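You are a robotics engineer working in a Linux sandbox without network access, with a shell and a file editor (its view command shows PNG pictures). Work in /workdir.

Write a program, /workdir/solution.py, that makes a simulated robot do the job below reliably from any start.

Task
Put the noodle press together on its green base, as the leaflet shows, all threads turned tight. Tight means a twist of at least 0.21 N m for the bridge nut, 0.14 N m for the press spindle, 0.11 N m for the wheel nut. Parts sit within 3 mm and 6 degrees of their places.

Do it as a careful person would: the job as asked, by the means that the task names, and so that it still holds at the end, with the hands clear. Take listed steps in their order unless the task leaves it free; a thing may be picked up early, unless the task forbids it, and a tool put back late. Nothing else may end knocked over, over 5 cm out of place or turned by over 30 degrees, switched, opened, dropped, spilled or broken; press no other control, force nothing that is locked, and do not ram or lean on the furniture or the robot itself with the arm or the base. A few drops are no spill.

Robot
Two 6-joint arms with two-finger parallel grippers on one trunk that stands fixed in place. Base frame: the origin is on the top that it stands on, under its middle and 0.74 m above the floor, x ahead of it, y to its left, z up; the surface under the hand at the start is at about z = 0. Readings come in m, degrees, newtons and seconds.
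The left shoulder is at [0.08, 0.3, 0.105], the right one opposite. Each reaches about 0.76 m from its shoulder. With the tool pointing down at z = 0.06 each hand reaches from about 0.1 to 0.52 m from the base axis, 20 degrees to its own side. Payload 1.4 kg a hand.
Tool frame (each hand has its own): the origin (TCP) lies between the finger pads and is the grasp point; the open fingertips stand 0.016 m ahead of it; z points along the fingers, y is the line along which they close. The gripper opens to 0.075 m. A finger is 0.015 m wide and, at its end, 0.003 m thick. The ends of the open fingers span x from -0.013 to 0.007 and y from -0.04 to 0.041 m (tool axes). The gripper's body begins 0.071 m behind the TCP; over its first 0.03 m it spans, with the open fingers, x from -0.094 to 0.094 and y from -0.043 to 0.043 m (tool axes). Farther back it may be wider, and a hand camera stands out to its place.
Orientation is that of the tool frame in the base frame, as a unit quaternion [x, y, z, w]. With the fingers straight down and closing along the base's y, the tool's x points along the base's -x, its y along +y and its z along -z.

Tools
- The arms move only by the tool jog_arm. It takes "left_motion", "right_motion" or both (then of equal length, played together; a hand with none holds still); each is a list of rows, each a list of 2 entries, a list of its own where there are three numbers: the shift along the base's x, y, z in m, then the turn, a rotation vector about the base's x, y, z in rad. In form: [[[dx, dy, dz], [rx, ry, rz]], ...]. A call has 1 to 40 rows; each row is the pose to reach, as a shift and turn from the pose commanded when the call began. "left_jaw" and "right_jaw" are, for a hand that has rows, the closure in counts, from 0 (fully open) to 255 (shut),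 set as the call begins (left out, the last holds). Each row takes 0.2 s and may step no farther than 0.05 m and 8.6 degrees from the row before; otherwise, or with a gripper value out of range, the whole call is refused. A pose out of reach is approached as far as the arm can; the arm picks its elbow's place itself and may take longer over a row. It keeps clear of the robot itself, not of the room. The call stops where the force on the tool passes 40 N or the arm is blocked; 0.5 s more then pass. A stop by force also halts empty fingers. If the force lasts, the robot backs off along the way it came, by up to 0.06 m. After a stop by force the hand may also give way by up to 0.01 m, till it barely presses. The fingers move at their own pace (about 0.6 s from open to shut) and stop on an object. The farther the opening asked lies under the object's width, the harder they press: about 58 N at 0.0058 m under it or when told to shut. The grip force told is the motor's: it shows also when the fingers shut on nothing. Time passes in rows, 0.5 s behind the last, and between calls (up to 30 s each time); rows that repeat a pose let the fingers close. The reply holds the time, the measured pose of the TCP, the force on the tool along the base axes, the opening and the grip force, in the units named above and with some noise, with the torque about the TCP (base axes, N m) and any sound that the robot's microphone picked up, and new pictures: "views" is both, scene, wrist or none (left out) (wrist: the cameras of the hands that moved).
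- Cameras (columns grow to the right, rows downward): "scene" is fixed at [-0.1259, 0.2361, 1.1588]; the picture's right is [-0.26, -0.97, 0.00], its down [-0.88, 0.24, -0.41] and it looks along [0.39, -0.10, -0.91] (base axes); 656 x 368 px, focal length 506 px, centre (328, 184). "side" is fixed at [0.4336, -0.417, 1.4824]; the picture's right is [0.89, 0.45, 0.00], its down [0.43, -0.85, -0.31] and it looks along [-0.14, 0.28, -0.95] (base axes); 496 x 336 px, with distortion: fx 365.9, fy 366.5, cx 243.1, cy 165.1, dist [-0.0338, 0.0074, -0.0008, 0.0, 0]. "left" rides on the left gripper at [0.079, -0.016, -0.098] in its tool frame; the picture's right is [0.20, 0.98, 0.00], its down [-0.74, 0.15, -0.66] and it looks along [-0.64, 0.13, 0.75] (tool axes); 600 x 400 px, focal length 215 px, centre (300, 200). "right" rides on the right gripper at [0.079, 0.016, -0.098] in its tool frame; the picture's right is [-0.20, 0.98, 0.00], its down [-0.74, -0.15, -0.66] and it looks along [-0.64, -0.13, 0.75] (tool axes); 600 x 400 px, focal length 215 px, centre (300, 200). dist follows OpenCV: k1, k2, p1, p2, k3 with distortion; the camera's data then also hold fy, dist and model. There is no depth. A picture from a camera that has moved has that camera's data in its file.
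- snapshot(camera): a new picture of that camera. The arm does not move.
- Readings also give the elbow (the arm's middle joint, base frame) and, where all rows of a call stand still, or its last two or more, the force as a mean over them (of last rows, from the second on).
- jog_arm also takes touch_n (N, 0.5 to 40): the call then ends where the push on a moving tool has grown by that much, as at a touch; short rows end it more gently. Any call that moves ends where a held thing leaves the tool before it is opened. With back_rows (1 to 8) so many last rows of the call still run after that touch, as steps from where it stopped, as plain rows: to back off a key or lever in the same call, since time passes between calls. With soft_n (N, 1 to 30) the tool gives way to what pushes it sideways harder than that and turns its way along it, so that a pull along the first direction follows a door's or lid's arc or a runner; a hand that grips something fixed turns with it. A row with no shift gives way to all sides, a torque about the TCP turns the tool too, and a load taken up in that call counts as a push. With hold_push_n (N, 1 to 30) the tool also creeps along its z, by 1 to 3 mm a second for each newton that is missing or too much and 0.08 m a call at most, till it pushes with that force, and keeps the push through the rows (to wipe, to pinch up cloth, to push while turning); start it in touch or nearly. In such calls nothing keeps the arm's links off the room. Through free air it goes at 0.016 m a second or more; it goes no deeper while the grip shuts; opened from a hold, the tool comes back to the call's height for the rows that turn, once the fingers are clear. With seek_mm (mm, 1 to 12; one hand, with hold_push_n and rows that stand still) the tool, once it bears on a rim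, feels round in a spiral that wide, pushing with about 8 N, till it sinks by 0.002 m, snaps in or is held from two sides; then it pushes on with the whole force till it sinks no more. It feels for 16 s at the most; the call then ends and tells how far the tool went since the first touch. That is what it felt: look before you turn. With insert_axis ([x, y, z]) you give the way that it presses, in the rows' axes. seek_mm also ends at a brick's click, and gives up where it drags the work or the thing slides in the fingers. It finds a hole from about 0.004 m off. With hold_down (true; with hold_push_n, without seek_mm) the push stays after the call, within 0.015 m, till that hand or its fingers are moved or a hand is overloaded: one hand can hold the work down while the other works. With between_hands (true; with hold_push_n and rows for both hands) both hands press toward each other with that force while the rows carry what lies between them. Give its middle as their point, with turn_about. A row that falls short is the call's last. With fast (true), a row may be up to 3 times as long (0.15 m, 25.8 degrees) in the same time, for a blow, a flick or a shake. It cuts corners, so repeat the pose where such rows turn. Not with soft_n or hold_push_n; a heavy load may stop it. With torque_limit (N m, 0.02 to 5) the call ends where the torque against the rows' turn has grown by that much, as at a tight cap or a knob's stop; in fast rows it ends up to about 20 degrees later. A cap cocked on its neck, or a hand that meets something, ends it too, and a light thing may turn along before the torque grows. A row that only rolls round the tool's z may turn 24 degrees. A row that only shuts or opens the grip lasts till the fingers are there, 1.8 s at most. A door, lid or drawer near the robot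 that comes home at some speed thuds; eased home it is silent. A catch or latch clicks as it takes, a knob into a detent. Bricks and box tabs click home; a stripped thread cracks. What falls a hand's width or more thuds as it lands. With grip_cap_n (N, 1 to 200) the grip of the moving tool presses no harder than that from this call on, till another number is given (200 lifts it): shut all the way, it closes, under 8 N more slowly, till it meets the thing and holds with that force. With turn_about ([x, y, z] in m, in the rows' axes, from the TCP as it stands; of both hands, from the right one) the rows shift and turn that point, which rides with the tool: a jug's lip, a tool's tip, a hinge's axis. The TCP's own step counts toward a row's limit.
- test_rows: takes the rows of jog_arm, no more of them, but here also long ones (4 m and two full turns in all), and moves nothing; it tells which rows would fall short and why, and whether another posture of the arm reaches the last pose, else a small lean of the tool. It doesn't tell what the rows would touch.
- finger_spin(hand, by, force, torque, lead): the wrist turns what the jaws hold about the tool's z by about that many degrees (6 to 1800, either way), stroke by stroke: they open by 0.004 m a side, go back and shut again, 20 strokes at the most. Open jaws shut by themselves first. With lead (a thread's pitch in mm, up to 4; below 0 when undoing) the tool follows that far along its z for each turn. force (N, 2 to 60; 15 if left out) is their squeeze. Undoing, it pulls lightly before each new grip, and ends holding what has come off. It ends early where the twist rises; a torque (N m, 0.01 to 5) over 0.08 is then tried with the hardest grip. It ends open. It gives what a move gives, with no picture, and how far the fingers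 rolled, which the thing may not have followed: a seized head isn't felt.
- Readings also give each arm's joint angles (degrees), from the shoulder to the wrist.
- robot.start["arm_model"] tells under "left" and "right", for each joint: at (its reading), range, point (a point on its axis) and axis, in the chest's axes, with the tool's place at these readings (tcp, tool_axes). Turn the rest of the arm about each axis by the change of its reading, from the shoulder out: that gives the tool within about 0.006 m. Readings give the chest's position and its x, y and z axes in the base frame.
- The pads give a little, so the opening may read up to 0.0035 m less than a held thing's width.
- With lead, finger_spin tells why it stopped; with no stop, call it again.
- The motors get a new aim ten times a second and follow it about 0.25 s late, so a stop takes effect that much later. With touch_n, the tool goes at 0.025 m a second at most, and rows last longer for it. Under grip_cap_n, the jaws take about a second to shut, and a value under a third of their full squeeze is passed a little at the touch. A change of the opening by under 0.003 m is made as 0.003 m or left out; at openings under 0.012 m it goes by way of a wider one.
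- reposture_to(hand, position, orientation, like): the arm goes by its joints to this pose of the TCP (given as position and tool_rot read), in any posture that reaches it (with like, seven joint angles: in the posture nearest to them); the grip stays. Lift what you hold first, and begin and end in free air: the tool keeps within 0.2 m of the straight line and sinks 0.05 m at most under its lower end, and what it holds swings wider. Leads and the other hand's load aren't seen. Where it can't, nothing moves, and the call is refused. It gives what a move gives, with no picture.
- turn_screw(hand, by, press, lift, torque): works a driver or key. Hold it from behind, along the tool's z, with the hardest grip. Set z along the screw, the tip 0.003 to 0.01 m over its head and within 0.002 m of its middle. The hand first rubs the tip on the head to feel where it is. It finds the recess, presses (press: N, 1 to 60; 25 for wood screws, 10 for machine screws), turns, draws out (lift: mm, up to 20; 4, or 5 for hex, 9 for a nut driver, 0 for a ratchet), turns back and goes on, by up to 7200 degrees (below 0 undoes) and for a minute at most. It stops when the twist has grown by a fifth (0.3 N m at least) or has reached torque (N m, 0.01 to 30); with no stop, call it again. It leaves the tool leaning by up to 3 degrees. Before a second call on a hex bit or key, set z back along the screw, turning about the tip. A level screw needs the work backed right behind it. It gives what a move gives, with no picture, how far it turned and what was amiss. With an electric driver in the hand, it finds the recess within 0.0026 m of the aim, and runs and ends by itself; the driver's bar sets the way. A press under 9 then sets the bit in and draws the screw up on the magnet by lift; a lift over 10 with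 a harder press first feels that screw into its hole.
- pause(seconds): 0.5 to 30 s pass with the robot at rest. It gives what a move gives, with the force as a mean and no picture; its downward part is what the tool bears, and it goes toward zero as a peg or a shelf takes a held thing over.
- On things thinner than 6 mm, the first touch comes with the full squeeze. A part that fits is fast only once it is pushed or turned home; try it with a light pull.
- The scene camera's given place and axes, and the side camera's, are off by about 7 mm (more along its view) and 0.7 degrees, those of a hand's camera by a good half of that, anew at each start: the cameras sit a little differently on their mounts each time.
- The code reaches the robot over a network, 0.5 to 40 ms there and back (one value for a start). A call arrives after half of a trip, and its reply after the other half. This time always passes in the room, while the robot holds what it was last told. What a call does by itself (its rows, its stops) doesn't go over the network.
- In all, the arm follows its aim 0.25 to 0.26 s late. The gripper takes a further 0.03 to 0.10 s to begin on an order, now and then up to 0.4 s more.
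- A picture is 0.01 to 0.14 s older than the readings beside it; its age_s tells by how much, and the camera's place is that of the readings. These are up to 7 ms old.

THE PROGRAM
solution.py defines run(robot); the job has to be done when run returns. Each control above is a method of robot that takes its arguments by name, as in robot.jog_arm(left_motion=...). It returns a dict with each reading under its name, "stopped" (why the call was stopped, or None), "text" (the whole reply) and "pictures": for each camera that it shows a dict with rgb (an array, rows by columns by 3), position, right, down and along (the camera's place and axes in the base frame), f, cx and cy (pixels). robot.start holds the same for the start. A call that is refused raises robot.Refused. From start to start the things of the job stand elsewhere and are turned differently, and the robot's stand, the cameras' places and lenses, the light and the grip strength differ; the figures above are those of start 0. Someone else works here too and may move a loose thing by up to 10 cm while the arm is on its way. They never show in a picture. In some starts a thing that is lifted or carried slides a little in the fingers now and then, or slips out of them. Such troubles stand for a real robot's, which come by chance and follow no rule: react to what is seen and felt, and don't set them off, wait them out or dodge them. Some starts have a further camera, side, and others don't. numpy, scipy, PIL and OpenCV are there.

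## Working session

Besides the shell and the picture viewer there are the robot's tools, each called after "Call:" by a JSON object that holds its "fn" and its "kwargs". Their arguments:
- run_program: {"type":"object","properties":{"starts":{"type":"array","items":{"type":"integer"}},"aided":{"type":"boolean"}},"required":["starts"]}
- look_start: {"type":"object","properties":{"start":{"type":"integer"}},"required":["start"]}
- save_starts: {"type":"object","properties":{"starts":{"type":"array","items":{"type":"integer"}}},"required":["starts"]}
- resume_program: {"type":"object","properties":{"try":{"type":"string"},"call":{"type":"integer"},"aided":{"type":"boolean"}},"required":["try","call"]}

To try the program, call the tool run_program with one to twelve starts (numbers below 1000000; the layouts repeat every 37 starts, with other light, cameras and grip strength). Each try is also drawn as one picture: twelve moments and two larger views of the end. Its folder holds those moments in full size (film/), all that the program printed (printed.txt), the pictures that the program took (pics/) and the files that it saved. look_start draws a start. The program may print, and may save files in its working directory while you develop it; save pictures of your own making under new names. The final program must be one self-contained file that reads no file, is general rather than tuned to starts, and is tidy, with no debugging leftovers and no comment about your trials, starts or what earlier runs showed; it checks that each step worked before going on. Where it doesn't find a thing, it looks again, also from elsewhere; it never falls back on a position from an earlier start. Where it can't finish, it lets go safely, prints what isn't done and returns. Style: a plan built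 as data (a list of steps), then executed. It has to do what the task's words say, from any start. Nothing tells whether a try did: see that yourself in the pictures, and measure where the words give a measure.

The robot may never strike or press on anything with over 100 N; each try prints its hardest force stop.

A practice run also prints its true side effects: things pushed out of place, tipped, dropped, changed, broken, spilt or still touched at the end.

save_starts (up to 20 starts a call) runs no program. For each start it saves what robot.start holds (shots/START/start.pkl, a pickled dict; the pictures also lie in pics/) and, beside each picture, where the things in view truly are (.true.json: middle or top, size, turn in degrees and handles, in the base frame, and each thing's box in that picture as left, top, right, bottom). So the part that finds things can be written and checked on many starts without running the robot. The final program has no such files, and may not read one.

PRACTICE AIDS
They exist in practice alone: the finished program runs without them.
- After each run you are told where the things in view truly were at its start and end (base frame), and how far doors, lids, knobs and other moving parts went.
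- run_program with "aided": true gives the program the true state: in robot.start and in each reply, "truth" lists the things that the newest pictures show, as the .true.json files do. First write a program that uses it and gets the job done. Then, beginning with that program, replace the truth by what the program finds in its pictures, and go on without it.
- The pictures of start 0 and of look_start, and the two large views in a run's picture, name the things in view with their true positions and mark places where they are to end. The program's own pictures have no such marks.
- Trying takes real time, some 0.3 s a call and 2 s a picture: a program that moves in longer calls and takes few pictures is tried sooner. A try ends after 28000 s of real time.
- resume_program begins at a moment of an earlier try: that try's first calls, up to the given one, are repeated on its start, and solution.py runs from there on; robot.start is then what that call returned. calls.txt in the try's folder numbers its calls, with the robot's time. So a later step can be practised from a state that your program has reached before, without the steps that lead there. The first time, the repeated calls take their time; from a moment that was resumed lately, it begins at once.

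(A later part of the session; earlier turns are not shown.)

```bash
cd /workdir; cat src/40_find.py
```

```text
# ---------------------------------------------------------------- finding things

Sighting = namedtuple("Sighting", "view kind pixel point pose overlap")
STOCK = {"base": 1, "barrel yoke": 1, "press bridge": 1, "hand wheel": 1, "dough barrel": 1, "noodle die": 1,
         "wooden plunger": 1, "wooden block": 1, "tall pillar": 2, "short pillar": 2, "wheel nut": 1,
         "bridge nut": 2, "thrust pad": 1, "noodle sieve": 1, "drip pan": 1, "press spindle": 1}
LYING = {"press spindle"}
TUMBLING = {"short pillar", "tall pillar", "noodle die", "dough barrel", "wooden plunger", "thrust pad", "bridge nut", "wheel nut"}
# Openings that tell one end of a thing from the other: their radius, and whether they are in its top.
MARKS = {"wooden plunger": (0.0105, True), "bridge nut": (0.004, False), "wheel nut": (0.0035, False)}


def paints_of(kind):
    return frozenset(piece.colour for piece in SHAPES[kind]) - UNPAINTED


def piece_corners(piece):
    angles = np.arange(16) * np.pi / 8
    rim = (np.array([(1, 1), (1, -1), (-1, 1), (-1, -1)]) * piece.half if piece.half
           else piece.radius * np.c_[np.cos(angles), np.sin(angles)]) + [piece.x, 0]
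    return np.vstack([np.c_[rim, np.full(len(rim), height)] for height in (piece.low, piece.high)])


@lru_cache(None)
def corners_of(kind):
    """Points that span a thing's painted pieces."""
    return np.vstack([piece_corners(piece) for piece in SHAPES[kind] if piece.colour in paints_of(kind)])


def blobs(view, paints):
    """Convex outlines of the patches of some colours that the view shows whole."""
    smooth = cv2.GaussianBlur(view.rgb, (0, 0), 0.7)
    mask = ((sum(likeness(colour, smooth) for colour in paints) > 0.5) & (view.open > 1.5)).astype(np.uint8)
    mask = cv2.morphologyEx(mask, cv2.MORPH_CLOSE, np.ones((3, 3), np.uint8))
    outlines = []
    for contour in cv2.findContours(mask, cv2.RETR_EXTERNAL, cv2.CHAIN_APPROX_NONE)[0]:
        if cv2.contourArea(contour) > 12 and view.is_open(contour[:, 0], 2.9).mean() > 0.85:
            outlines.append(cv2.convexHull(np.float32(contour + [[0.5, -0.4], [-0.4, 0.5], [1.4, 0.5], [0.5, 1.4]]).reshape(-1, 2)))
    return outlines


def centroid(outline):
    moments = cv2.moments(outline)
    return np.array([moments["m10"], moments["m01"]]) / max(moments["m00"], 1e-9)


def on_plane(camera, rays, height):
    """Where rays (camera's frame) meet a level plane."""
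    rays = rays @ np.swapaxes(camera[..., :3, :3], -1, -2)
    eye = camera[..., None, :3, 3]
    return eye + rays * ((height - eye[..., 2]) / np.minimum(rays[..., 2], -1e-3))[..., None]


@lru_cache(None)
def attitudes(kind):
    """The ways to rest on the table, centred on the origin: upright and on the side."""
    piece = max(SHAPES[kind], key=lambda piece: piece.half[1] if piece.half else piece.radius)
    heights = np.array([height_of(kind) / 2, piece.half[1] if piece.half else piece.radius])
    return shift(z=heights) @ turn(0, np.array([0, 90]) * DEG) @ shift(z=-heights[0])


def explain(view, camera, outline, kind, attitude):
    """Sightings that take a patch for a thing which rests on the table in this attitude."""
    corners, pixel, height, yaws = corners_of(kind), centroid(outline), middle_of(kind, attitude)[2], [0]
    height = min(height, carry(attitude, corners)[:, 2].max() / 2)
    spot = on_plane(camera, view.rays(pixel[None]), height)[0]
    if length(spot[:2] - [0.35, 0]) > 0.9 or length(spot - camera[:3, 3]) > 3 * camera[2, 3]:
        return
    if has_heading(kind, attitude):
        _, sides, angle = cv2.minAreaRect(np.float32(on_plane(camera, view.rays(outline[:, 0]), height)[:, :2]))
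        yaws = [angle + 90 * (sides[0] < sides[1])] if SHAPES[kind][0].half else angle + np.arange(12) * 15
    for yaw in yaws:
        pose = shift(*spot[:2]) @ turn(2, yaw * DEG) @ attitude
        for _ in range(2):
            drawn = cv2.convexHull(np.float32(view.project(carry(inverse(camera) @ pose, corners))))
            pose[:3, 3] += spot - on_plane(camera, view.rays(centroid(drawn)[None]), height)[0]
        shared = cv2.intersectConvexConvex(outline, drawn)[0]
        overlap = shared / (cv2.contourArea(outline) + cv2.contourArea(drawn) - shared)
        yield Sighting(view, kind, pixel, carry(inverse(pose), spot[None])[0], pose, overlap)


def sightings(world, view, kinds, least_overlap, tumbled=False):
    """Every way to explain one of the view's patches as a thing resting on the table."""
    camera = world.camera_at(view)[0]
    return [sighting for paints in dict.fromkeys(filter(None, map(paints_of, kinds)))
            for outline, kind in product(blobs(view, paints), kinds) if paints_of(kind) == paints
            for attitude in attitudes(kind)[:2 if tumbled and kind in TUMBLING else 1]
            for sighting in explain(view, camera, outline, kind, attitude) if sighting.overlap > least_overlap]


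def guess_wrist(world, hand, own, others):
    """Sets an arm's errors to the wrist offsets under which the sightings agree best."""
    offsets = np.mgrid[-10:10.1:1.0, -7:7.1:1.0, -10.5:10.6:1.5].reshape(3, -1).T * DEG
    doubt = arm_doubt(hand)
    errors = offsets @ np.linalg.solve(doubt[3:6, 3:6], doubt[3:6])
    cameras = {view: true_links(hand, view.stances[hand].q, errors)[-1] @ world.mount(hand)
               for view in {sighting.view for sighting in own}}
    spots = [on_plane(cameras[s.view], s.view.rays(s.pixel[None]), s.point[2])[:, 0] for s in own]
    spots += [carry(s.pose, s.point[None]) for s in others]
    score = -0.1 * ((offsets / ARM_SPREAD[3:6]) ** 2).sum(1)
    for (i, first), (j, second) in product(enumerate(own), enumerate(own + others)):
        if i < j and first.kind == second.kind and first.view is not second.view:
            score += first.overlap * second.overlap / (1 + (length(spots[i] - spots[j]) / 0.015) ** 2)
    world.belief.mean[world.belief.index["arm", hand]] = errors[score.argmax()]


def agreeing_groups(found, radius):
    """Groups of sightings of one thing, the best first; a patch counts only once."""
    groups = []
    while found:
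        spots, kinds = np.array([s.pose[:2, 3] for s in found]), np.array([s.kind for s in found])
        closeness = np.maximum(1 - (length(spots[:, None] - spots) / radius) ** 2, 0) * (kinds[:, None] == kinds)
        best = closeness[np.argmax(closeness @ np.array([s.overlap for s in found]) ** 4)]
        groups.append([s for s, close in zip(found, best) if close > 0])
        used = {(s.view, tuple(s.pixel)) for s in groups[-1]}
        found = [s for s in found if (s.view, tuple(s.pixel)) not in used]
    return groups


def missing(world, kind):
    return sum(thing.kind == kind for thing in world.things) < STOCK[kind]


def has_room(world, kind, pose, but=None):
    return all(piece_distance(piece, middle_of(kind, inverse(world.pose(thing)) @ pose)) > 0.008
               and not (piece.bore and length((world.pose(thing) - pose)[:3, 3]) < 0.02)
               for thing in world.present if thing is not but for piece in SHAPES[thing.kind])


def has_heading(kind, pose):
    return SHAPES[kind][0].half or abs(pose[2, 2]) < 0.5


def resting_spread(kind, pose, millimetres, degrees):
    return spread_of([millimetres, millimetres, 0.05], [0.03, 0.03, degrees if has_heading(kind, pose) else 0.03])


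def map_table(world, views):
    """Calibrates the arms and finds the coloured things, all from a round of views."""
    for hand in SIDE:
        world.fit_mount([view for view in views if view.camera == hand])
    start = world.belief.mean.copy()
    found = {view: sightings(world, view, STOCK, 0.55) for view in views}
    trusted = set(world.mounts) - set(SIDE)
    for hand in 2 * sorted(SIDE, key=lambda hand: -sum(len(found[view]) for view in views if view.camera == hand)):
        guess_wrist(world, hand, [s for view in views if view.camera == hand for s in found[view]],
                    [s for view in views if view.camera in trusted - {hand} for s in found[view]])
        found.update({view: sightings(world, view, STOCK, 0.62) for view in views if view.camera == hand})
        trusted.add(hand)
    matches = []
    groups = agreeing_groups([s for view in views for s in found[view]], 0.03)
    for group in sorted(groups, key=lambda group: colour_of(group[0].kind) != "green"):
        kind = group[0].kind
        if len(group) >= 3 and missing(world, kind) and has_room(world, kind, group[0].pose):
            pose = max(group, key=lambda s: s.overlap).pose
            thing = world.add(kind, pose, resting_spread(kind, pose, 30, 4))
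            matches += [Match(s.view, thing, np.tile(s.point, (2, 1)), np.eye(2), s.pixel, np.full(2, 0.04)) for s in group]
    prior = world.prior()
    prior[0][:len(start)] = start
    world.adjust(prior, matches, 5.0)
    world.fit(views, prior=prior)


def backward(pose):
    """The base's frame, turned so that its x points to the back of the table."""
    return pose @ turn(2, np.pi / 2 * np.sign(pose[0, 1]))


def find_leaflet(world, views, base):
    """The leaflet leans behind the base; it is where the views show dense print."""
    behind = backward(world.pose(base))
    back, aside, yaw = np.mgrid[0.15:0.31:0.008, -0.16:0.161:0.01, -16:16.1:2].reshape(3, -1)
    poses = behind @ shift(back, aside, 0.004) @ turn(2, yaw * DEG) @ turn(1, -60 * DEG)
    face = [(up, side, 0) for up in (0.03, 0.1, 0.17, 0.24) for side in (-0.185, -0.09, 0, 0.09, 0.185)]
    frame = [(-0.02, side, 0) for _, side, _ in face[:5]] + [(up, side, 0) for up, _, _ in face[::5] for side in (-0.23, 0.23)]
    score = 0.0
    for view in views:
        grey = view.rgb.mean(2)
        ink = cv2.morphologyEx(grey, cv2.MORPH_BLACKHAT, np.ones((7, 7), np.uint8)) > 0.2
        ink = cv2.morphologyEx(np.float32(ink), cv2.MORPH_CLOSE, np.ones((15, 15), np.uint8))
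        pixels = view.project(carry(inverse(world.camera_at(view)[0]) @ poses, np.array(face + frame)))
        shown = view.is_open(pixels)
        score = score + ((sample(cv2.GaussianBlur(ink, (0, 0), 3), pixels) - 0.3) * shown) @ np.r_[np.ones(len(face)), -np.ones(len(frame))]
    return world.add("leaflet", poses[score.argmax()], spread_of(1, 1))


GRID = 2 * MM
TABLE = np.array([(-0.02, -0.9), (0.9, 0.9)])


def unexplained(world, view, camera):
    """Pixels that show neither the robot, nor a known thing, nor anything colourful."""
    rgb = cv2.blur(view.rgb, (5, 5))
    taken = np.uint8((rgb.min(2) < 0.72 * rgb.max(2)) | (view.open < 2))
    for thing in world.present:
        for piece in SHAPES[thing.kind]:
            corners = carry(inverse(camera) @ world.thing_at(thing, view.stances)[0], piece_corners(piece))
            if (corners[:, 2] > 0.02).any():
                cv2.fillConvexPoly(taken, cv2.convexHull(np.int32(view.project(corners[corners[:, 2] > 0.02]))), 1)
    return np.float32(1 - cv2.dilate(taken, np.ones((7, 7), np.uint8)))


def level_map(world, views, spots, feature):
    """A feature of the views, averaged over them on a level grid of spots."""
    total, weights = 0.0, 1.0
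    for view in views:
        camera = world.camera_at(view)[0]
        seen = carry(inverse(camera), spots)
        pixels = view.project(seen)
        coarse = spots[::4, ::4]
        hidden = balls_hide(world.robot_balls(view), camera[:3, 3], coarse.reshape(-1, 3)).reshape(coarse.shape[:2])
        weight = (sample(unexplained(world, view, camera), pixels) * cv2.resize(np.float32(~hidden), spots.shape[1::-1])
                  * (seen[..., 2] > 0.02) * (view.focal[0] / 200) * camera[2, 3] ** 2 / length(seen) ** 3)
        total, weights = total + weight * feature(view.rgb.mean(2), pixels), weights + weight
    return total / weights


def ridges(grey, pixels):
    raised = cv2.morphologyEx(cv2.GaussianBlur(grey, (0, 0), 0.6), cv2.MORPH_TOPHAT, np.ones((5, 5), np.uint8))
    return sample(raised**2 / (raised**2 + 0.05**2), pixels)


def edge_directions(grey, pixels):
    """Edges as complex numbers whose angle is twice that of their normal."""
    slopes = np.gradient(cv2.GaussianBlur(sample(grey, pixels), (0, 0), 0.6))
    slope = slopes[0] + 1j * slopes[1]
    return slope**2 / (np.abs(slope) ** 2 + 0.04**2)


def shiny_guesses(world, views, kind, middle, reach):
    """The likeliest poses of a steel thing within reach of a place on the table."""
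    low, high = np.maximum(middle - reach, TABLE[0]), np.minimum(middle + reach, TABLE[1])
    x, y = np.mgrid[low[0]:high[0]:GRID, low[1]:high[1]:GRID]
    cells, piece = np.moveaxis(np.mgrid[-30:31, -30:31], 0, -1) * GRID, SHAPES[kind][0]
    if piece.colour == "rim":
        field = level_map(world, views, np.dstack([x, y, 0 * x + piece.high]), ridges)
        off = (length(cells) - (piece.radius + piece.bore) / 2) / (2.5 * MM)
        ring = (1 - off**2) * np.exp(-off**2 / 2)
        poses, scores = [np.eye(4)], [cv2.filter2D(field, -1, ring / ring.clip(0).sum())]
    else:
        field = level_map(world, views, np.dstack([x, y, 0 * x + 0.013]), edge_directions)
        poses, scores = turn(2, np.arange(24) * 15 * DEG) @ attitudes(kind)[1], []
        for pose in poses:
            local = carry(inverse(pose), np.dstack([cells, np.full(cells.shape[:2], 0.013)]))
            away = np.min([piece_distance(piece, local) for piece in SHAPES[kind]], 0)
            slopes = np.gradient(cv2.GaussianBlur(ramp(away, GRID / 2, -GRID / 2), (0, 0), 0.8))
            edge = (slopes[0] + 1j * slopes[1]) ** 2
            edge /= np.abs(edge).sum()
            scores.append(sum(cv2.filter2D(np.float32(part(field)), -1, part(edge) - cv2.GaussianBlur(part(edge), (0, 0), 8))
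                              for part in (np.real, np.imag)))
    best, guesses = np.max(scores, 0), []
    for _ in range(12):
        cell = best.argmax()
        guesses.append(shift(x.flat[cell], y.flat[cell]) @ poses[np.argmax([score.flat[cell] for score in scores])])
        best[np.hypot(x - x.flat[cell], y - y.flat[cell]) < 0.04] = -np.inf
    return guesses


def align_spokes(world, views, wheel):
    """Turns the wheel's frame so that a spoke lies along its x."""
    angles, wave = np.arange(120) * 3 * DEG, 0
    ring = np.c_[np.cos(angles), np.sin(angles), 0 * angles + 0.25] * 26 * MM
    for view in views:
        seen = carry(inverse(world.camera_at(view)[0]) @ world.thing_at(wheel, view.stances)[0], ring)
        pixels = view.project(seen)
        red = likeness("red", sample(view.rgb, pixels[None]))[0]
        wave += ((red - 0.4) * view.is_open(pixels) * np.exp(6j * angles) / length(seen) ** 2).sum()
    wheel.anchor = wheel.anchor @ turn(2, np.angle(wave) / 6)


def end_for_end(kind, pose):
    """The pose of a thing that takes the same room the other way round."""
    piece = max(SHAPES[kind], key=lambda piece: piece.radius)
    return pose @ shift(z=piece.low + piece.high if kind in LYING else height_of(kind)) @ turn(1, np.pi)


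def mark_vote(world, view, thing):
    """How strongly a view speaks for (above 0) or against the thing's opening being at the end where it is believed."""
    (radius, on_top), top = MARKS[thing.kind], height_of(thing.kind)
    seen = inverse(world.camera_at(view)[0]) @ world.pose(thing)
    eye = inverse(seen)[:3, 3]
    sees_top, angles = eye[2] > top / 2, np.arange(24) * 15 * DEG
    end = sees_top * top * UP
    rings = np.array([radius - 0.002, radius + 0.002])[:, None, None] * np.c_[np.cos(angles), np.sin(angles), 0 * angles]
    pixels = view.project(carry(seen, (end + rings).reshape(-1, 3))).reshape(2, -1, 2)
    shown = view.is_open(pixels).all(0)
    if shown.mean() < 0.6:
        return 0.0
    inner, outer = sample(cv2.GaussianBlur(view.rgb.mean(2), (0, 0), 0.8), pixels[:, shown])
    contrast = (np.abs(outer - inner) / (outer + 0.05)).mean()
    weight = ramp(abs(unit(eye - end)[2]), 0.35, 0.8) / length(eye - end) ** 2
    return np.clip(np.log(contrast / 0.12), -1, 1) * (weight if sees_top == on_top else -weight)


def settle_attitude(world, views, thing):
    """Tells from close views whether a round thing is propped up on something, and which end of it is which."""
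    kind, pose = thing.kind, world.pose(thing)
    if len(SHAPES[kind]) > 1:
        world.try_poses(views, thing, [pose, end_for_end(kind, pose)], spread_of([2, 2, 1], [1.5, 1.5, 4]), 0)
    support = world.supports(world.fit(views, [thing])).get(thing, 1)
    world.try_poses(views, thing, [world.pose(thing)], spread_of(5, 8), support + 0.12)
    if kind in MARKS and sum(mark_vote(world, view, thing) for view in views) < 0:
        world.put(thing, end_for_end(kind, world.pose(thing)), resting_spread(kind, pose, 1.5, 2))


NEARBY, ANYWHERE = 0.14, 2.0


def least_support(kind):
    """The support from which a thing counts as found; bare steel shows poorly against the table."""
    return 0.35 if colour_of(kind) == "steel" else 0.5


def locate(world, views, thing, reach, to_beat, tumbled=False, ruled_out=()):
    """Seeks a thing in the views, within reach of where it was; tells whether it is found."""
    kind, last = thing.kind, middle_of(thing.kind, world.pose(thing))[:2]
    if paints_of(kind):
        groups = agreeing_groups([s for view in views for s in sightings(world, view, [kind], 0.55, tumbled)], 0.02)
        guesses = [s.pose for group in groups for s in sorted(group, key=lambda s: -s.overlap)[:5 if tumbled else 1]]
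    else:
        guesses = shiny_guesses(world, views, kind, last.clip(*TABLE), reach + 0.06)
    guesses = [pose for pose in guesses if length(middle_of(kind, pose)[:2] - last) < reach and has_room(world, kind, pose, thing)
               and all(length(middle_of(kind, pose) - place) > 0.025 for place in ruled_out)][:12]
    guesses.sort(key=lambda pose: -round(pose[2, 2]))
    if not world.try_poses(views, thing, guesses, spread_of([2.5, 2.5, 0.05], [0.03, 0.03, 5]), to_beat):
        return False
    thing.lost = False
    return True


def follow_base(world, near_views, overviews):
    """Seeks the base anew, and moves with it all that is fitted; tells how far its ends have gone."""
    base, fitted = world.the("base"), [thing for thing in world.present if thing.fitted]
    was, views = world.pose(base), near_views + overviews
    for thing in fitted:
        thing.lost = True
    guesses = [was] + [s.pose for view in views for s in sightings(world, view, ["base"], 0.45)]
    guesses = [pose @ turn(2, np.pi * (pose[:, 0] @ was[:, 0] < 0)) for pose in guesses if length((pose - was)[:3, 3]) < NEARBY]
    support = world.supports(world.fit(views, [base])).get(base, 0)
    shifted = world.try_poses(views, base, guesses, resting_spread("base", was, 12, 4), max(support + 0.15, 0.4))
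    for thing in fitted:
        thing.lost = False
        if shifted:
            world.put(thing, world.pose(base) @ inverse(was) @ world.pose(thing), spread_of(1, 0.5), base)
    return length(carry(world.pose(base), corners_of("base")) - carry(was, corners_of("base"))).max()
```

```bash
cd /workdir; cat src/50_motion.py src/65_berth.py
```

```text
# ---------------------------------------------------------------- free space and ways through it

class Trouble(Exception):
    """Something did not go as planned."""


class BadGrip(Trouble):
    """The thing has to be held differently."""


AMPLE = 0.04


@lru_cache(None)
def body_balls(kind):
    """Points all through a thing, as balls without size."""
    points = []
    for piece in SHAPES[kind]:
        if piece.half:
            section = list(product(*(np.linspace(-half, half, int(half / 0.008) + 2) for half in piece.half)))
        else:
            section = [radius * np.array([np.cos(angle), np.sin(angle)]) for radius in np.arange(piece.radius, 0, -0.018)
                       for angle in np.linspace(0, 2 * np.pi, int(radius / 0.003) + 5, endpoint=False)]
        heights = np.linspace(piece.low, piece.high, int((piece.high - piece.low) / 0.02) + 2)
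        points += [(*spot, height, 0) for spot in section for height in heights]
    return np.array(points)


def gaps_between(balls, others):
    """Distances between the surfaces of each ball and each other ball."""
    first, second = balls[..., :3], np.swapaxes(others[..., :3], -1, -2)
    square = (first**2).sum(-1, keepdims=True) - 2 * first @ second + (second**2).sum(-2, keepdims=True)
    return np.sqrt(np.maximum(square, 0)) - balls[..., 3:] - others[..., None, :, 3]


class Space:
    """The room that one arm has, with its jaws at some opening and perhaps a load (kind, pose in the tool)."""

    def __init__(self, world, hand, opening, load=None, without=(), other_q=None):
        self.hand, self.error, other = hand, world.belief["arm", hand], OTHER[hand]
        self.carried = hand_balls(hand, opening)
        self.fingers = slice(len(self.carried) - 2 * len(FINGER_BALLS), len(self.carried))
        if load:
            self.carried = np.vstack([self.carried, place_balls(load[1], body_balls(load[0]))])
        things = [(thing.kind, world.pose(thing)) for thing in world.things if thing.holder != hand and thing not in without]
        self.obstacles = [(SHAPES[kind], inverse(pose)) for kind, pose in things]
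        self.bounds = np.float32([place_balls(pose, np.r_[bounding_ball(kind)][None])[0] for kind, pose in things])
        links = true_links(other, world.stances[other].q if other_q is None else other_q, world.belief["arm", other])
        moving = np.concatenate([arm_balls(links), place_balls(links[-1], HAND_HULL)], -2).reshape(-1, 4)
        self.robot = np.float32(np.vstack([MAST_BALLS, foot_balls(hand), foot_balls(other), moving]))

    def joints(self, poses):
        return true_joints(self.hand, poses, self.error)

    def room(self, q):
        """For rows of joint angles, the least distance to anything (AMPLE at most)."""
        if len(q) > 400:
            return np.concatenate([self.room(q[i:i + 400]) for i in range(0, len(q), 400)])
        links = true_links(self.hand, q, self.error)
        arm, carried = np.float32(arm_balls(links)), np.float32(place_balls(links[-1], self.carried))
        balls = np.concatenate([carried, arm[:, 3:]], 1).reshape(-1, 4)
        gaps = np.minimum(balls[:, 2] - balls[:, 3], gaps_between(balls, self.robot).min(-1))
        for (pieces, into), near in zip(self.obstacles, gaps_between(self.bounds, balls) < AMPLE):
            if near.any():
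                local = carry(into, balls[near, :3])
                gaps[near] = np.min([gaps[near]] + [piece_distance(piece, local) - balls[near, 3] for piece in pieces], 0)
        gaps = gaps.reshape(len(q), len(self.carried) + arm.shape[1] - 3) - 3 * MM
        gaps[:, self.fingers] += 7 * MM
        own = gaps_between(carried[:, ::2], arm[:, :11]).min((1, 2))
        wrist_out = carry(inverse(links[0]), links[4][:, None, :3, 3])[:, 0, 0] - 0.05
        return np.min([gaps.min(1), own, wrist_out], 0).clip(None, AMPLE)

    def ease(self, poses):
        """For tool poses: 1 where they are comfortable, 0 or less where they can't be taken."""
        q = self.joints(poses.reshape(-1, 4, 4))
        ease = np.minimum((joint_leeway(q) - 2.5 * DEG) / (6 * DEG), ramp(q[:, 2], 27 * DEG, 50 * DEG))
        ease[ease > 0] = np.minimum(ease[ease > 0], (self.room(q[ease > 0]) - 2 * MM) / (4 * MM))
        return ease.reshape(poses.shape[:-2])

    def way(self, start, goal):
        """Postures between which the arm can move straight in its joints."""
        ends = np.array([start, goal])
        rooms, random = self.room(ends), np.random.default_rng(0)
        for margin, tries in ((0.025, 120), (0.014, 400), (0.007, 1200)):

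            def reach(first, last):
                q = np.linspace(first, last, int(joint_travel(last - first) / margin) + 2)
                wanted = np.minimum(margin, (rooms - 1.5 * MM + 0.15 * joint_travel(q[:, None] - ends)).min(1))
                for i in range(0, len(q), 16):
                    blocked = np.flatnonzero(self.room(q[i:i + 16]) < wanted[i:i + 16])
                    if len(blocked):
                        return q[max(i + blocked[0] - 2, 0)]
                return last

            way = connect(start, goal, reach, tries, random)
            if way:
                return shorten(way, reach)
        raise Trouble("there is no free way for the arm")


def joint_travel(change):
    """About how far any point of the arm moves for a change of its joints."""
    return length(change * [0.5, 0.5, 0.45, 0.27, 0.2, 0.14])


def connect(start, goal, reach, tries, random):
    """Grows a tree of postures from either end till they meet."""
    if reach(start, goal) is goal:
        return [start, goal]
    trees = [[start]], [[goal]]

    def grow(tree, target):
        branch = tree[joint_travel(np.array([branch[-1] for branch in tree]) - target).argmin()]
        end = reach(branch[-1], target)
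        if joint_travel(end - branch[-1]) > 0:
            tree.append(branch + [end])
        return end

    for attempt in range(tries):
        own, other = trees[attempt % 2], trees[1 - attempt % 2]
        upward = np.array([0, -0.5, -0.3, 0, 0, 0]) + random.normal(size=6) * [0.4, 0.3, 0.3, 0.4, 0.4, 0.6]
        target = own[random.integers(len(own))][-1] + random.uniform(0.1, 1) * upward
        end = grow(own, np.clip(target, JOINT_LOW + 4 * DEG, JOINT_HIGH - 4 * DEG))
        if own[-1][-1] is end and grow(other, end) is end:
            return trees[0][-1] + trees[1][-1][-2::-1]
    return None


def shorten(way, reach):
    for _ in range(2 if len(way) > 2 else 0):
        rest = [q for first, last in zip(way, way[1:]) for q in np.linspace(first, last, 4)[1:]]
        way = way[:1]
        while rest:
            farthest = next((i for i in range(len(rest) - 1, 0, -1) if reach(way[-1], rest[i]) is rest[i]), 0)
            way, rest = way + [rest[farthest]], rest[farthest + 1:]
    return way


# ---------------------------------------------------------------- moving an arm

def paced(hand, q, speed):
    """Rows along a finely given path that start and end gently."""
    poses = tool_pose(hand, q)
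    steps = step_between(poses[:-1], poses[1:])
    rows = np.max([length(steps[:, :3]) / 0.045, length(steps[:, 3:]) / (8 * DEG),
                   np.abs(np.diff(q, axis=0)).max(1) / (12 * DEG)], 0) / speed
    done = np.r_[0, np.cumsum(rows + 1e-9)]
    shares = np.r_[0.3, 0.7, np.ones(int(done[-1])), 0.6, 0.25] if done[-1] > 0.4 else np.ones(1)
    return np.array([np.interp(np.cumsum(shares) / shares.sum() * done[-1], done, joint) for joint in q.T]).T


class Arm:
    """Moves one arm in true coordinates.  Its aim is the posture it would have if nothing held it back."""

    def __init__(self, robot, world, hand):
        self.robot, self.world, self.hand = robot, world, hand
        self.aim, self.reply, self.held, self.hold = self.q, robot.start, None, None

    @property
    def q(self):
        return self.world.stances[self.hand].q

    @property
    def opening(self):
        return self.world.stances[self.hand].opening

    @property
    def pose(self):
        return self.world.tool(self.hand)

    @property
    def aimed_pose(self):
        return self.world.arm_at(self.hand, self.aim + self.world.belief[self.world.stances[self.hand]])[0]

    def joints(self, poses):
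        belief = self.world.belief
        return true_joints(self.hand, poses, belief["arm", self.hand]) - belief[self.world.stances[self.hand]]

    def space(self, without=()):
        load = self.held and (self.held.kind, self.world.local(self.held))
        return Space(self.world, self.hand, self.opening, load, without)

    def strain(self, q, push):
        """How far beyond each posture the soft joints must aim for the tool to push down with that force."""
        slopes = [(tool_pose(self.hand, q + step) - tool_pose(self.hand, q))[:, 2, 3] for step in np.eye(6) * 1e-4]
        return -push * 1e4 * np.transpose(slopes) / JOINT_STIFFNESS

    def follow(self, q, pressing=False, push=0.0, opening=None, **options):
        """Runs through postures, one a row; tells whether it came to their end."""
        if opening is not None:
            options[self.hand + "_jaw"] = int(np.clip(round(255 * (1 - opening / FULL_OPENING)), 0, 255))
        q = q + self.strain(q, push) if push else q
        while len(q):
            rows = step_between(tool_pose(self.hand, self.aim), tool_pose(self.hand, q[:40]))
            count = np.r_[length(rows[:, 3:]) > 140 * DEG, True].argmax()
            options[self.hand + "_motion"] = rows[:count].reshape(-1, 2, 3).tolist()
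            self.reply = self.robot.jog_arm(**options)
            self.world.note(self.reply)
            whole = not self.reply["stopped"] and "out of reach" not in self.reply["text"]
            self.aim, q = q[count - 1] if whole and (pressing or count < len(q)) else self.q, q[count:]
            if self.held and (self.opening < 0.25 * self.hold.width or "left the tool" in self.reply["text"]):
                self.world.lose(self.held)
                self.held, self.aim = None, self.q
                raise Trouble("it slipped out of the fingers")
            if not whole:
                return False
        return True

    def glide(self, pose, speed=0.6, **options):
        """Moves the tool in a straight line."""
        start = self.aimed_pose
        q = self.joints(nudged(start, np.linspace(0, 1, 30)[:, None] * step_between(start, pose)))
        return self.follow(paced(self.hand, q, speed), **options)

    def nudge(self, step):
        """Shifts and turns the aim of a tool that may be touching something."""
        return self.glide(nudged(self.aimed_pose, step), 0.35, pressing=True)

    def ease_off(self):
        """Takes back a downward push of unknown size."""
        start = self.pose[2, 3]
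        for _ in range(8):
            if self.read("force")[2] < 2 or self.pose[2, 3] > start + 0.002:
                return
            self.glide(shift(z=0.006) @ self.pose)

    def travel(self, goal, **options):
        """Moves to a posture round whatever is in the way."""
        way = self.space().way(self.aim, goal)
        rows = [paced(self.hand, np.linspace(first, last, 40), 0.8 if self.held else 1.0) for first, last in zip(way, way[1:])]
        if not self.follow(np.vstack(rows), **options):
            raise Trouble("the arm was stopped on its way")

    def settle(self, pose, within=0.7 * MM, tries=4):
        """Makes up for the joints' friction till the tool is at the pose; tells how far off it stays."""
        for _ in range(tries):
            miss = step_between(self.pose, pose)
            if length(miss[:3] * [1, 1, 0.6]) < within and length(miss[3:]) < max(0.7 * DEG, 5 * within):
                break
            self.glide(pose)
        return length((self.pose - pose)[:3, 3])

    def stay(self, rows=1, **options):
        return self.follow(np.tile(self.aim, (rows, 1)), **{"pressing": True, **options})

    def release(self):
        """Stops pressing, then opens the jaws."""
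        self.follow(self.q[None], pressing=True)
        if self.held:
            self.world.hand_over(self.held, None, spread_of(1, 1))
        self.held = None
        self.stay(opening=self.hold.opening, pressing=False)

    def read(self, name):
        return np.array(self.reply[f"{self.hand}_{name}"])


# ---------------------------------------------------------------- seating and screwing

class Berth:
    """An arm's work on a thing at its seat, which is entered from some height above it."""

    def __init__(self, arm, thing, seat, entry, turning):
        self.world, self.arm, self.thing, self.seat, self.entry = arm.world, arm, thing, seat, entry
        self.holes = np.array([(piece.x, 0, 0) for piece in SHAPES[thing.kind] if piece.colour == "hole"] or [(0, 0, 0)])
        self.yaw = self.stroke = 0.0
        yaws = yaw_of(symmetries(None, 72) if turning else symmetries(thing.kind))
        rates = comfort(Space(self.world, arm.hand, arm.hold.opening, None, [thing], mirrored(OTHER[arm.hand], PARK)),
                        self.tool(0, yaws), entry + 0.022)
        if rates.max() < 0:
            raise BadGrip("it can't be set down as it is held")
        self.yaw, free = yaws[rates.argmax()], np.roll(rates > 0, -rates.argmax())
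        if turning:
            ahead, behind = free.argmin() - 1, free[::-1].argmin()
            self.yaw, self.stroke = self.yaw + ahead * 5 * DEG, min(ahead + behind, 27) * 5 * DEG

    @property
    def grip(self):
        """The tool's pose in the thing's frame."""
        return inverse(self.world.local(self.thing)) if self.thing.holder else self.arm.hold.pose

    def tool(self, height, yaw=0.0):
        """The tool's pose that has the thing at this height over its seat."""
        return shift(z=height) @ self.seat() @ turn(2, self.yaw + yaw) @ self.grip

    @property
    def offset(self):
        return (self.arm.pose @ inverse(self.grip) - self.seat())[:3, 3]

    @property
    def heights(self):
        """How high over the seat the thing's holes are, or its middle."""
        return carry(inverse(self.seat()) @ self.arm.pose @ inverse(self.grip), self.holes) @ self.seat()[2, :3]

    @property
    def swung(self):
        return yaw_of(self.arm.pose @ inverse(self.tool(0)))

    def postures(self):
        """Postures that span the arm's work here."""
        heights, yaws = np.meshgrid(np.linspace(0, self.entry + 0.03, 4), np.linspace(0, -self.stroke, int(3 * self.stroke) + 1))
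        return self.arm.joints(self.tool(heights.ravel(), yaws.ravel()))

    def shove(self, up):
        """Moves the thing up or down and toward the seat's axis; one with two holes is also straightened."""
        askew = step_between(self.arm.pose, self.tool(0))[3:] * (len(self.holes) > 1)
        self.arm.nudge(np.r_[-0.7 * self.offset[:2], up, 0.6 * askew])

    def sink(self, height, within):
        """Lowers the thing toward a height, gently; tells whether it got there."""
        for _ in range(int(max(self.offset[2] - height, 0) / 0.04) + 4):
            way = self.offset[2] - height
            if way < within:
                return True
            self.shove(-min(way - 0.005, 0.04) if way > 0.016 else -way - 0.5 * MM)
            if self.arm.read("force")[2] > (5.5 if len(self.holes) == 1 else 2.5):
                break
        return self.offset[2] < height + within

    def feel(self):
        """Feels for the way in: round in a spiral, or by swaying the thing about the lower of its holes."""
        arm, beat = self.arm, np.linspace(0, 2 * np.pi, 25)[1:]
        if len(self.holes) == 1:
            arm.stay(hold_push_n=6, seek_mm=5, insert_axis=[0, 0, -1], pressing=False)
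            arm.ease_off()
        else:
            pivot = self.world.pose(self.thing) @ shift(*self.holes[self.heights.argmin()])
            sway = pivot @ shift(0.003 * np.sin(3 * beat)) @ turn(2, 2.5 * DEG * np.sin(beat)) @ inverse(pivot)
            arm.follow(arm.joints(sway @ arm.aimed_pose), pressing=True)

    def insert(self, height, look):
        """Lowers the thing through the entry to a height, feeling for the way in where it is held up."""
        for goal, within in ((max(self.entry - 0.008, height), 0.002), (height, 0.001)):
            for tries_left in range(len(self.holes), -1, -1):
                if not self.sink(goal, within) or (len(self.holes) > 1 and goal > height):
                    look()
                if self.heights.max() < goal + (0.0045 if goal > height else 0.0035):
                    break
                if not tries_left:
                    raise Trouble("it doesn't go in")
                self.feel()

    def withdraw(self):
        """Lifts the thing off again; tells whether it came free."""
        for _ in range(24):
            if self.heights.min() > self.entry + 0.006:
                return True
            self.shove(0.014)
            if self.arm.read("force")[2] < -9:
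                break
        return False

    def swing(self, start, end, height, speed, push=0.0, **options):
        """Swings the tool about the seat's axis, once the jaws have done as told; tells whether it got round."""
        arm = self.arm
        q = paced(arm.hand, arm.joints(self.tool(height, np.linspace(start, end, 40))), speed)
        return arm.follow(np.vstack([arm.aim, q + arm.strain(q, push)]), **options)

    def key(self):
        """Turns the thing on the end of a hexagon till it drops over it."""
        for yaw in np.arange(4 * DEG, min(self.stroke, 80 * DEG), 4 * DEG):
            if self.offset[2] < 0.004:
                break
            self.arm.follow(self.arm.joints(self.tool(self.offset[2], -yaw))[None], push=3, pressing=True)
        self.sink(0, 0.001)

    def start_thread(self):
        """Turns the thing into its thread, and tries with a light pull that it has caught."""
        height = self.offset[2]
        self.swing(0, -self.stroke, height, 0.7, push=3, pressing=True)
        self.arm.follow(self.arm.q[None], push=-3, pressing=True)
        if self.offset[2] > height + 0.004:
            raise Trouble("the thread has not caught")

    def tighten(self, height, torque):
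        """Turns the thing stroke by stroke till it bears more than the torque.

        The fingers' squeeze limits the torque.  As they would slip off in a long stroke, the
        strokes are short once the thread resists.
        """
        arm, idle, twists, turned = self.arm, [0.04], [], 0.0
        angle, squeeze = self.stroke, 30.0
        while len(twists) < 14 and turned < 20 * np.pi:
            limit = {"torque_limit": 0.05 + 0.5 * torque} if angle == self.stroke else {}
            whole = self.swing(0, -angle, height, 0.8, pressing=True, opening=0, grip_cap_n=min(squeeze, 200), **limit)
            if abs(arm.opening - arm.hold.width) > 0.004:
                raise Trouble("the fingers slipped off it")
            twist = (arm.read("torque")[2] - np.median(idle)) * whole
            if whole and twist < 0.06:
                idle.append(arm.read("torque")[2])
                angle = self.stroke
            else:
                twists.append(twist)
                angle, squeeze = 20 * DEG, squeeze * (1.25 if twist < torque + 0.12 and not limit else 1)
            turned -= self.swung
            if sum(twist > torque + 0.05 for twist in twists) >= 2 and len(twists) >= 4:
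                return turned
            height = max(height + self.swung / (2 * np.pi) * MM, 1.5 * MM)
            self.swing(self.swung, 0, height, 1.0, opening=arm.hold.width + 0.012)
            arm.settle(self.tool(height), 1.8 * MM, 2)
        if max(twists, default=0) < torque + 0.03:
            raise Trouble("it doesn't get tight")
        return turned
```

```bash
cd /workdir; cat src/60_plan.py
```

```text
# ---------------------------------------------------------------- choosing hand and grip

Hold = namedtuple("Hold", "pose width opening merit pinched")
Transfer = namedtuple("Transfer", "hand hold spin goal towed", defaults=[False])


def holds(width, opening, low, tilts, radius=0.0, azimuths=(0,), merit=0.0, flat=False):
    """Ways to hold a thing (mm, degrees), with the best tilt first.

    The fingertips reach down to low.  They close on the thing's axis, or on a wall at that radius.
    """
    found = []
    for (rank, tilt), azimuth, side in product(enumerate(tilts), azimuths, (1, -1) if radius else (1,)):
        tool = turn(1, np.pi - tilt * DEG) @ shift(z=-6 * MM)
        depth = -carry(tool, FINGER[2:5] * MM)[:, 2].min()
        middle = turn(2, azimuth * DEG) @ shift(0, side * radius * MM, low * MM + depth)
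        pinched = carry(middle, np.array([(0, 0, 1), (0, 0, -1), (1, 0, 0), (-1, 0, 0)][:4 if flat or radius else 2]) * 8 * MM)
        found.append(Hold(middle @ tool, width * MM, opening * MM, merit - 0.08 * rank, pinched))
    return found


def hooks(x, y, z, tilts, azimuths, rolls):
    """Ways to put the lowest point of the shut fingertips on a point of a thing (mm, degrees)."""
    return [Hold(shift(x * MM, y * MM, z * MM) @ turn(2, azimuth * DEG) @ turn(1, np.pi - tilt * DEG) @ turn(2, roll * DEG)
                 @ shift(-7 * MM * np.cos(roll * DEG), 0, -13.5 * MM), 0.0, 0.0, 0.0, None)
            for tilt, azimuth, roll in product(tilts, azimuths, rolls)]


def slanted(straight, height, slants):
    """Holds that lean toward one finger's side, about a point of the thing's axis (mm, degrees)."""
    return [hold._replace(pose=shift(z=height * MM) @ turn(0, slant * DEG) @ shift(z=-height * MM) @ hold.pose)
            for hold, slant in product(straight, slants)]


@lru_cache(None)
def flank_holds(kind, tilts=(48, -42, 62, -56, 138, -132, 124, -118, 90, -90), play=12):
    """Ways to hold a round thing across its axis that keep the fingertips off the table however it rests."""
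    width, top, found = HOLDS[kind][0].width, height_of(kind), []
    half = np.array([width / 2, 0, top / 2])
    for tilt, share in product(tilts, (0.5, 0.25, 0.75)[:3 if top > 0.04 else 1]):
        tool = shift(z=share * top) @ turn(1, np.pi - tilt * DEG) @ shift(z=-6 * MM)
        ahead = np.sign(tool[:3, 2].round(3))
        too_far = ((carry(tool, FINGER[2:5] * MM) - half * UP) * ahead).max(0) - half + 3.5 * MM
        found.append(Hold(shift(*-ahead * too_far.clip(0)) @ tool, width, min(width + play * MM, FULL_OPENING),
                          -abs(share - 0.5), (share * top + np.array([[8], [-8]]) * MM) * UP))
    return found


def fallen_holds(kind):
    """Ways to hold a round thing that has fallen over: across its axis or, if it is short, from end to end."""
    top = height_of(kind)
    middle = shift(z=top / 2) @ turn(0, np.array([90, -90]) * DEG) @ shift(z=-max(6 * MM, 0.018 - HOLDS[kind][0].width / 2))
    pinched = np.array([(1, 0, 0), (-1, 0, 0), (0, 1, 0), (0, -1, 0)]) * 8 * MM + top / 2 * UP
    return flank_holds(kind) + [Hold(pose, top, top + 0.012, -0.3, pinched) for pose in middle if top + 0.012 < FULL_OPENING]


def lying_tows(kind):
    """Ways to grip a slender lying thing at a slant, from far off."""
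    if height_of(kind) < 1.5 * HOLDS[kind][0].width:
        return []
    return [tow for hold in flank_holds(kind, (55, -55, 48, -48, 125, -125, 132, -132), 36)[::3]
            for tow in slanted([hold], height_of(kind) / 2 / MM, (25, -25, 42, -42))]


HOLDS = {
    "drip pan": holds(2.4, 18, 6, (15, 0, 30, -15, 45), radius=50.4),
    "noodle sieve": holds(2.6, 18, 15, (15, 0, 30, -15, 45), radius=46),
    "short pillar": holds(23, 40, 34, (61, 58, 64, 40, 20, 0, -20)),
    "tall pillar": holds(23, 40, 48, (45, 55, 35, 65, 20, 0, -20)),
    "barrel yoke": holds(67, 75, 2.5, (30, 40, 20, 0, -20), azimuths=(42, -42, 0)),
    "noodle die": holds(54.6, 68, 6.5, (15, 30, 0, 45, -20)),
    "dough barrel": holds(53, 72, 28, (30, 45, 15, 0, 55, -20)),
    "wooden plunger": holds(40, 58, 63, (35, 45, 25, 60, 10, -10)),
    "thrust pad": holds(19.4, 34, 9.5, (30, 40, 20, 50, 0, -20)),
    "press bridge": holds(30, 48, 3, (30, 40, 20, 0, -20), flat=True)
    + holds(26, 44, 16, (30, 40, 50, 20, 0), azimuths=(30, 60, 90, -30, -60), merit=-0.4),
    "bridge nut": holds(28, 44, 4, (42, 35, 46, 25, 0, -20)),
    "press spindle": holds(26, 42, 31, (65, 55, 75, 45, 90, 35, 105, -60, -45, -75, -90, 120, 132)),
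    "hand wheel": holds(9.5, 22, 2.5, (35, 42, 25, 0, -20), radius=40.7),
    "wheel nut": holds(24, 40, 3, (42, 35, 46, 25, 0, -20)),
}
# Ways to drag a thing that is out of reach of the holds: by a hole, by the rim, or gripped at a slant.
TOWS = {
    "barrel yoke": hooks(-ROD_X, 0, 7, (40, 44), range(-90, 91, 15), [0]),
    "press bridge": hooks(-ROD_X, 0, 11, (40, 44), range(-90, 91, 15), [0]),
    "hand wheel": hooks(-21, -12, 7, (46, 52, 58), (10, 20, 30, 40, 50), (90, -90)),
    "bridge nut": slanted(holds(28, 42, 9, (-20, 0, -32)), 12, (16, -16)),
    "wheel nut": slanted(holds(24, 38, 8, (-20, 0, -32)), 10, (16, -16)),
}
FOLDS = {"barrel yoke": 2, "press bridge": 2, "hand wheel": 6}
PARK = np.array([50, -25, 92, 70, 0, 0]) * DEG


def mirrored(hand, q):
    """A posture given for the left arm, for either arm."""
    return q * [SIDE[hand], 1, 1, 1, SIDE[hand], SIDE[hand]]


def hover(kind):
    """How far over its grip a hand is clear of a thing's top."""
    return max(0.05, 0.8 * height_of(kind))


def lift_for(world, thing):
    """How far a thing must go straight up to be free, also of a rod that it sits on."""
    pose = inverse(world.pose(world.the("base"))) @ world.pose(thing)
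    rods = carry(inverse(pose), np.array([(x * MM, 0, pose[2, 3] + 0.005) for x in (ROD_X, -ROD_X)]))
    on_rod = piece_distance(SHAPES[thing.kind][0], rods).min() < 0.006
    return max(hover(thing.kind), on_rod * (0.225 - pose[2, 3]))


def symmetries(kind, steps=36):
    count = FOLDS.get(kind, steps)
    return turn(2, np.arange(count) * 2 * np.pi / count)


def column_ease(space, tools, rise):
    """How easily the tool takes each pose and moves straight up from it."""
    heights = np.linspace(0, rise, int(rise / 0.04) + 2)
    ease = np.where(np.abs(tools[..., 2, 1]) < 0.15, 1.0, 0.0)
    for height in np.roll(heights, 1):
        ease[ease > 0] = np.minimum(ease[ease > 0], space.ease(shift(z=height) @ tools[ease > 0]))
    return ease


def comfort(space, tools, rise):
    """Like column_ease, with a liking for much room and a straight wrist."""
    ease = column_ease(space, tools, rise)
    q = space.joints(shift(z=0.02) @ tools[ease > 0])
    balls = place_balls(shift(*-arm_root(space.hand)[:2]) @ tools[ease > 0], HAND_HULL)
    from_foot = (piece_distance(SHAPES["foot plate"][0], balls) - balls[..., 3]).min(-1)
    ease[ease > 0] += 0.7 + ramp(from_foot, -0.05, 0.04) + 10 * space.room(q) - 0.25 * q[:, 4] ** 2 - 0.05 * q[:, 5] ** 2
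    return np.where(ease > 0, ease, -np.inf)


class Chooser:
    """Works out who takes a thing how, and whether it must be set down on the way."""

    def __init__(self, world, thing):
        kind, upright = thing.kind, world.pose(thing)[2, 2] > 0.7
        self.world, self.thing, self.fallen = world, thing, kind in TUMBLING and not upright
        self.options = list(product(SIDE, fallen_holds(kind) if self.fallen else HOLDS[kind]))
        self.tows = list(product(SIDE, TOWS.get(kind, []) if upright else lying_tows(kind)))
        self.spaces = {(hand, opening): Space(world, hand, opening, None, [thing], mirrored(OTHER[hand], PARK))
                       for hand, opening in {(hand, hold.opening) for hand, hold in self.options + self.tows}}
        self.spots, self.room = self.free_spots(self.fallen or kind in LYING)
        self.at_spots = lru_cache(None)(
            lambda i: self.rate(self.options[i], self.spots, hover(thing.kind), symmetries(thing.kind, 12)).max(1))

    def rate(self, option, poses, rise, spins=None):
        """The comfort of a hand and hold, for poses of the thing and each of its symmetries."""
        hand, hold = option
        tools = poses[..., None, :, :] @ (symmetries(self.thing.kind) if spins is None else spins) @ hold.pose
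        return comfort(self.spaces[hand, hold.opening], tools, rise) + hold.merit / 2

    def free_spots(self, lying):
        """Poses on the table with room round them, and how much."""
        kind = self.thing.kind
        yaws = np.arange(0, 360 / FOLDS.get(kind, 1), 30) if kind in FOLDS or lying else [0]
        x, y, yaw = np.array(list(product(np.arange(0.14, 0.56, 0.04), np.arange(-0.56, 0.57, 0.04), yaws))).T
        spots = shift(x, y) @ turn(2, yaw * DEG) @ attitudes(kind)[int(lying)]
        room = self.room_at(spots)
        on_table = (np.abs((inverse(self.world.pose(self.world.the("base"))) @ spots)[:, :2, 3]) < [0.55, 0.33]).all(1)
        return spots[on_table & (room > 0.014)], np.minimum(room[on_table & (room > 0.014)], 0.03)

    def room_at(self, poses):
        """How far the thing would be from all others at each pose."""
        points, obstacles = carry(poses, body_balls(self.thing.kind)[::2, :3]), next(iter(self.spaces.values())).obstacles
        return np.min([piece_distance(piece._replace(bore=0), carry(into, points)).min(-1)
                       for pieces, into in obstacles for piece in pieces], 0)

    def choose(self, goal, rise, turning, allowed):
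        """The next transfer: to the goal (then its own goal is None), or to a spot on the table."""
        now, spins = self.world.pose(self.thing), symmetries(self.thing.kind)
        takes = np.array([self.rate(option, now, lift_for(self.world, self.thing)) for option in self.options])
        put, ends = self.rate_standing() if self.fallen else (self.rate_goal(goal, rise, turning), [None] * len(takes))
        while takes.max() > 0 and put.max() > 0:
            take = takes.max(1)
            best = (take + put).argmax()
            spot = ends[best]
            if min(take[best], put[best]) < 1.5:
                first = self.by_spots(take)
                total = np.max(list(first.values()), 0) + np.max(list(self.by_spots(put).values()), 0) + 30 * self.room
                if total.max(initial=-np.inf) > 2 * (take[best] + put[best]) + 1.5:
                    best, spot = max(first, key=lambda i: first[i][total.argmax()]), self.spots[total.argmax()]
                elif take[best] + put[best] < 0:
                    raise Trouble("there is no spot to change the grip at")
            (hand, hold), spin = self.options[best], takes[best].argmax()
            if allowed(hand, now @ spins[spin] @ hold.pose):
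                return Transfer(hand, hold, spins[spin], spot)
            takes[best, spin] = -np.inf
        if put.max() < 0:
            raise Trouble("neither hand can reach its place")
        return self.tow(now, spins, allowed)

    def tow(self, now, spins, allowed):
        """A transfer that drags the thing toward where an arm works best, as far as the way is clear."""
        backed = shift(z=np.array([[0], [-hover(self.thing.kind)]]))
        eases = [self.spaces[hand, hold.opening].ease(now @ spins @ hold.pose @ backed).min(0) for hand, hold in self.tows]
        for ease, ((hand, hold), spin) in sorted(zip(np.ravel(eases), product(self.tows, spins)), key=lambda pair: -pair[0]):
            if ease > 0 and allowed(hand, now @ spin @ hold.pose):
                break
        else:
            raise Trouble("neither hand can take it")
        inward, aside = (working_pose(hand) - now)[:3, 3], np.arange(-60, 61, 15)[:, None] * DEG
        heading, way = np.arctan2(inward[1], inward[0]) + aside, np.arange(0, 0.125, 0.01)
        poses = shift(way * np.cos(heading), way * np.sin(heading)) @ now
        clear = ((self.room_at(poses) > min(self.room_at(now) - MM, 0.016))
                 & (self.spaces[hand, hold.opening].ease(poses @ spin @ hold.pose) > 0))
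        gain = np.cumprod(clear, 1) * way * np.cos(aside)
        return Transfer(hand, hold, spin, poses.reshape(-1, 4, 4)[gain.argmax()], True)

    def rate_goal(self, goal, rise, turning):
        """How well each option suits a goal, at which the thing may have to be turned."""
        rates = np.array([self.rate(option, goal, rise, symmetries(None) if turning else None) for option in self.options])
        strokes = (rates > 0).sum(1) * 10
        return rates.max(1) + (np.where(strokes >= 70, (strokes - 110) / 60, -np.inf) if turning else 0)

    def rate_standing(self):
        """How well each option suits standing the thing up on the table, and at which spot."""
        spots, room = self.free_spots(False)
        merit = 30 * (room - 0.03) - length(spots[:, :2, 3] - [0.3, 0])
        spots, merit = spots[np.argsort(-merit)[:50]], -np.sort(-merit)[:50]
        rates = np.array([self.rate(option, spots, hover(self.thing.kind), symmetries(None, 12)).max(1) + merit
                          for option in self.options])
        return np.where(rates.max(1) > -np.inf, rates.max(1).clip(0.1), -np.inf), spots[rates.argmax(1)]

    def by_spots(self, rates):
        """For the three best options of each hand, how good each spot is as the other end of a transfer."""
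        ranked = [i for i in np.argsort(-rates) if rates[i] > 0]
        return {i: np.minimum(self.at_spots(i), rates[i] + 0.5) + rates[i]
                for hand in SIDE for i in [i for i in ranked if self.options[i][0] == hand][:3]}

    def spot_for(self, hand, hold):
        """A spot at which to set the thing down as it is held now; near the middle, either hand can take it again."""
        held = hand, hold._replace(pose=inverse(self.world.local(self.thing)))
        for lying, gap in product([True] if self.thing.kind in LYING else [False, True], (0, 0.005)):
            spots, room = self.free_spots(lying)
            merit = self.rate(held, shift(z=gap) @ spots, hover(self.thing.kind), symmetries(self.thing.kind, 12)).max(1)
            merit += 30 * room - 2 * length(spots[:, :2, 3] - [0.3, 0])
            if merit.max(initial=-np.inf) > -np.inf:
                return shift(z=gap) @ spots[merit.argmax()]
        raise Trouble("there is no spot to set it down at")


@lru_cache(None)
def stock_postures():
    low, high = np.array([[-100, -60, 35, -30, -72, -110], [130, 50, 150, 82, 72, 110]]) * DEG
    return np.random.default_rng(0).uniform(low, high, (30000, 6))


def viewpoint(world, space, point, distance, elevation, across=None):
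    """A posture from which a hand's camera sees the point well, if possible across a direction."""
    q = mirrored(space.hand, stock_postures())
    cameras = tool_pose(space.hand, q + space.error[:6]) @ world.mount(space.hand)
    seen, back = carry(inverse(cameras), point[None])[:, 0], cameras[:, :3, 3] - point
    merit = -10 * np.abs(length(back) - distance) - 2.5 * np.abs(np.arcsin(unit(back)[:, 2]) - elevation)
    merit -= 0.6 * joint_travel(q - world.stances[space.hand].q)
    if across is not None:
        merit += 2.5 * np.abs(np.cross(unit(back * [1, 1, 0]), unit(across * [1, 1, 0]))[:, 2])
    framed = (np.abs(seen[:, 0]) < 0.85 * seen[:, 2]) & (np.abs(seen[:, 1] + 0.5 * seen[:, 2]) < 0.2 * seen[:, 2])
    ranked = np.flatnonzero(framed)[np.argsort(-merit[framed])]
    ranked = ranked[space.room(q[ranked]) > 0.03][:60]
    if not len(ranked):
        raise Trouble("there is no place to look from")
    targets = point + np.array(list(product((-0.012, 0.012), (-0.012, 0.012), (0, 0.02))))
    for i in ranked:
        eye = cameras[i, :3, 3]
        hidden = balls_hide(space.robot, eye, targets + 0.06 * unit(back[i]))
        for pieces, into in space.obstacles:
            local = carry(into, np.vstack([eye, targets + 0.04 * unit(back[i])]))
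            hidden |= np.any([piece_entry(piece, local[0], local[1:]) < 1 for piece in pieces], 0)
        merit[i] -= 4 * hidden.mean()
    return q[ranked[merit[ranked].argmax()]]
```

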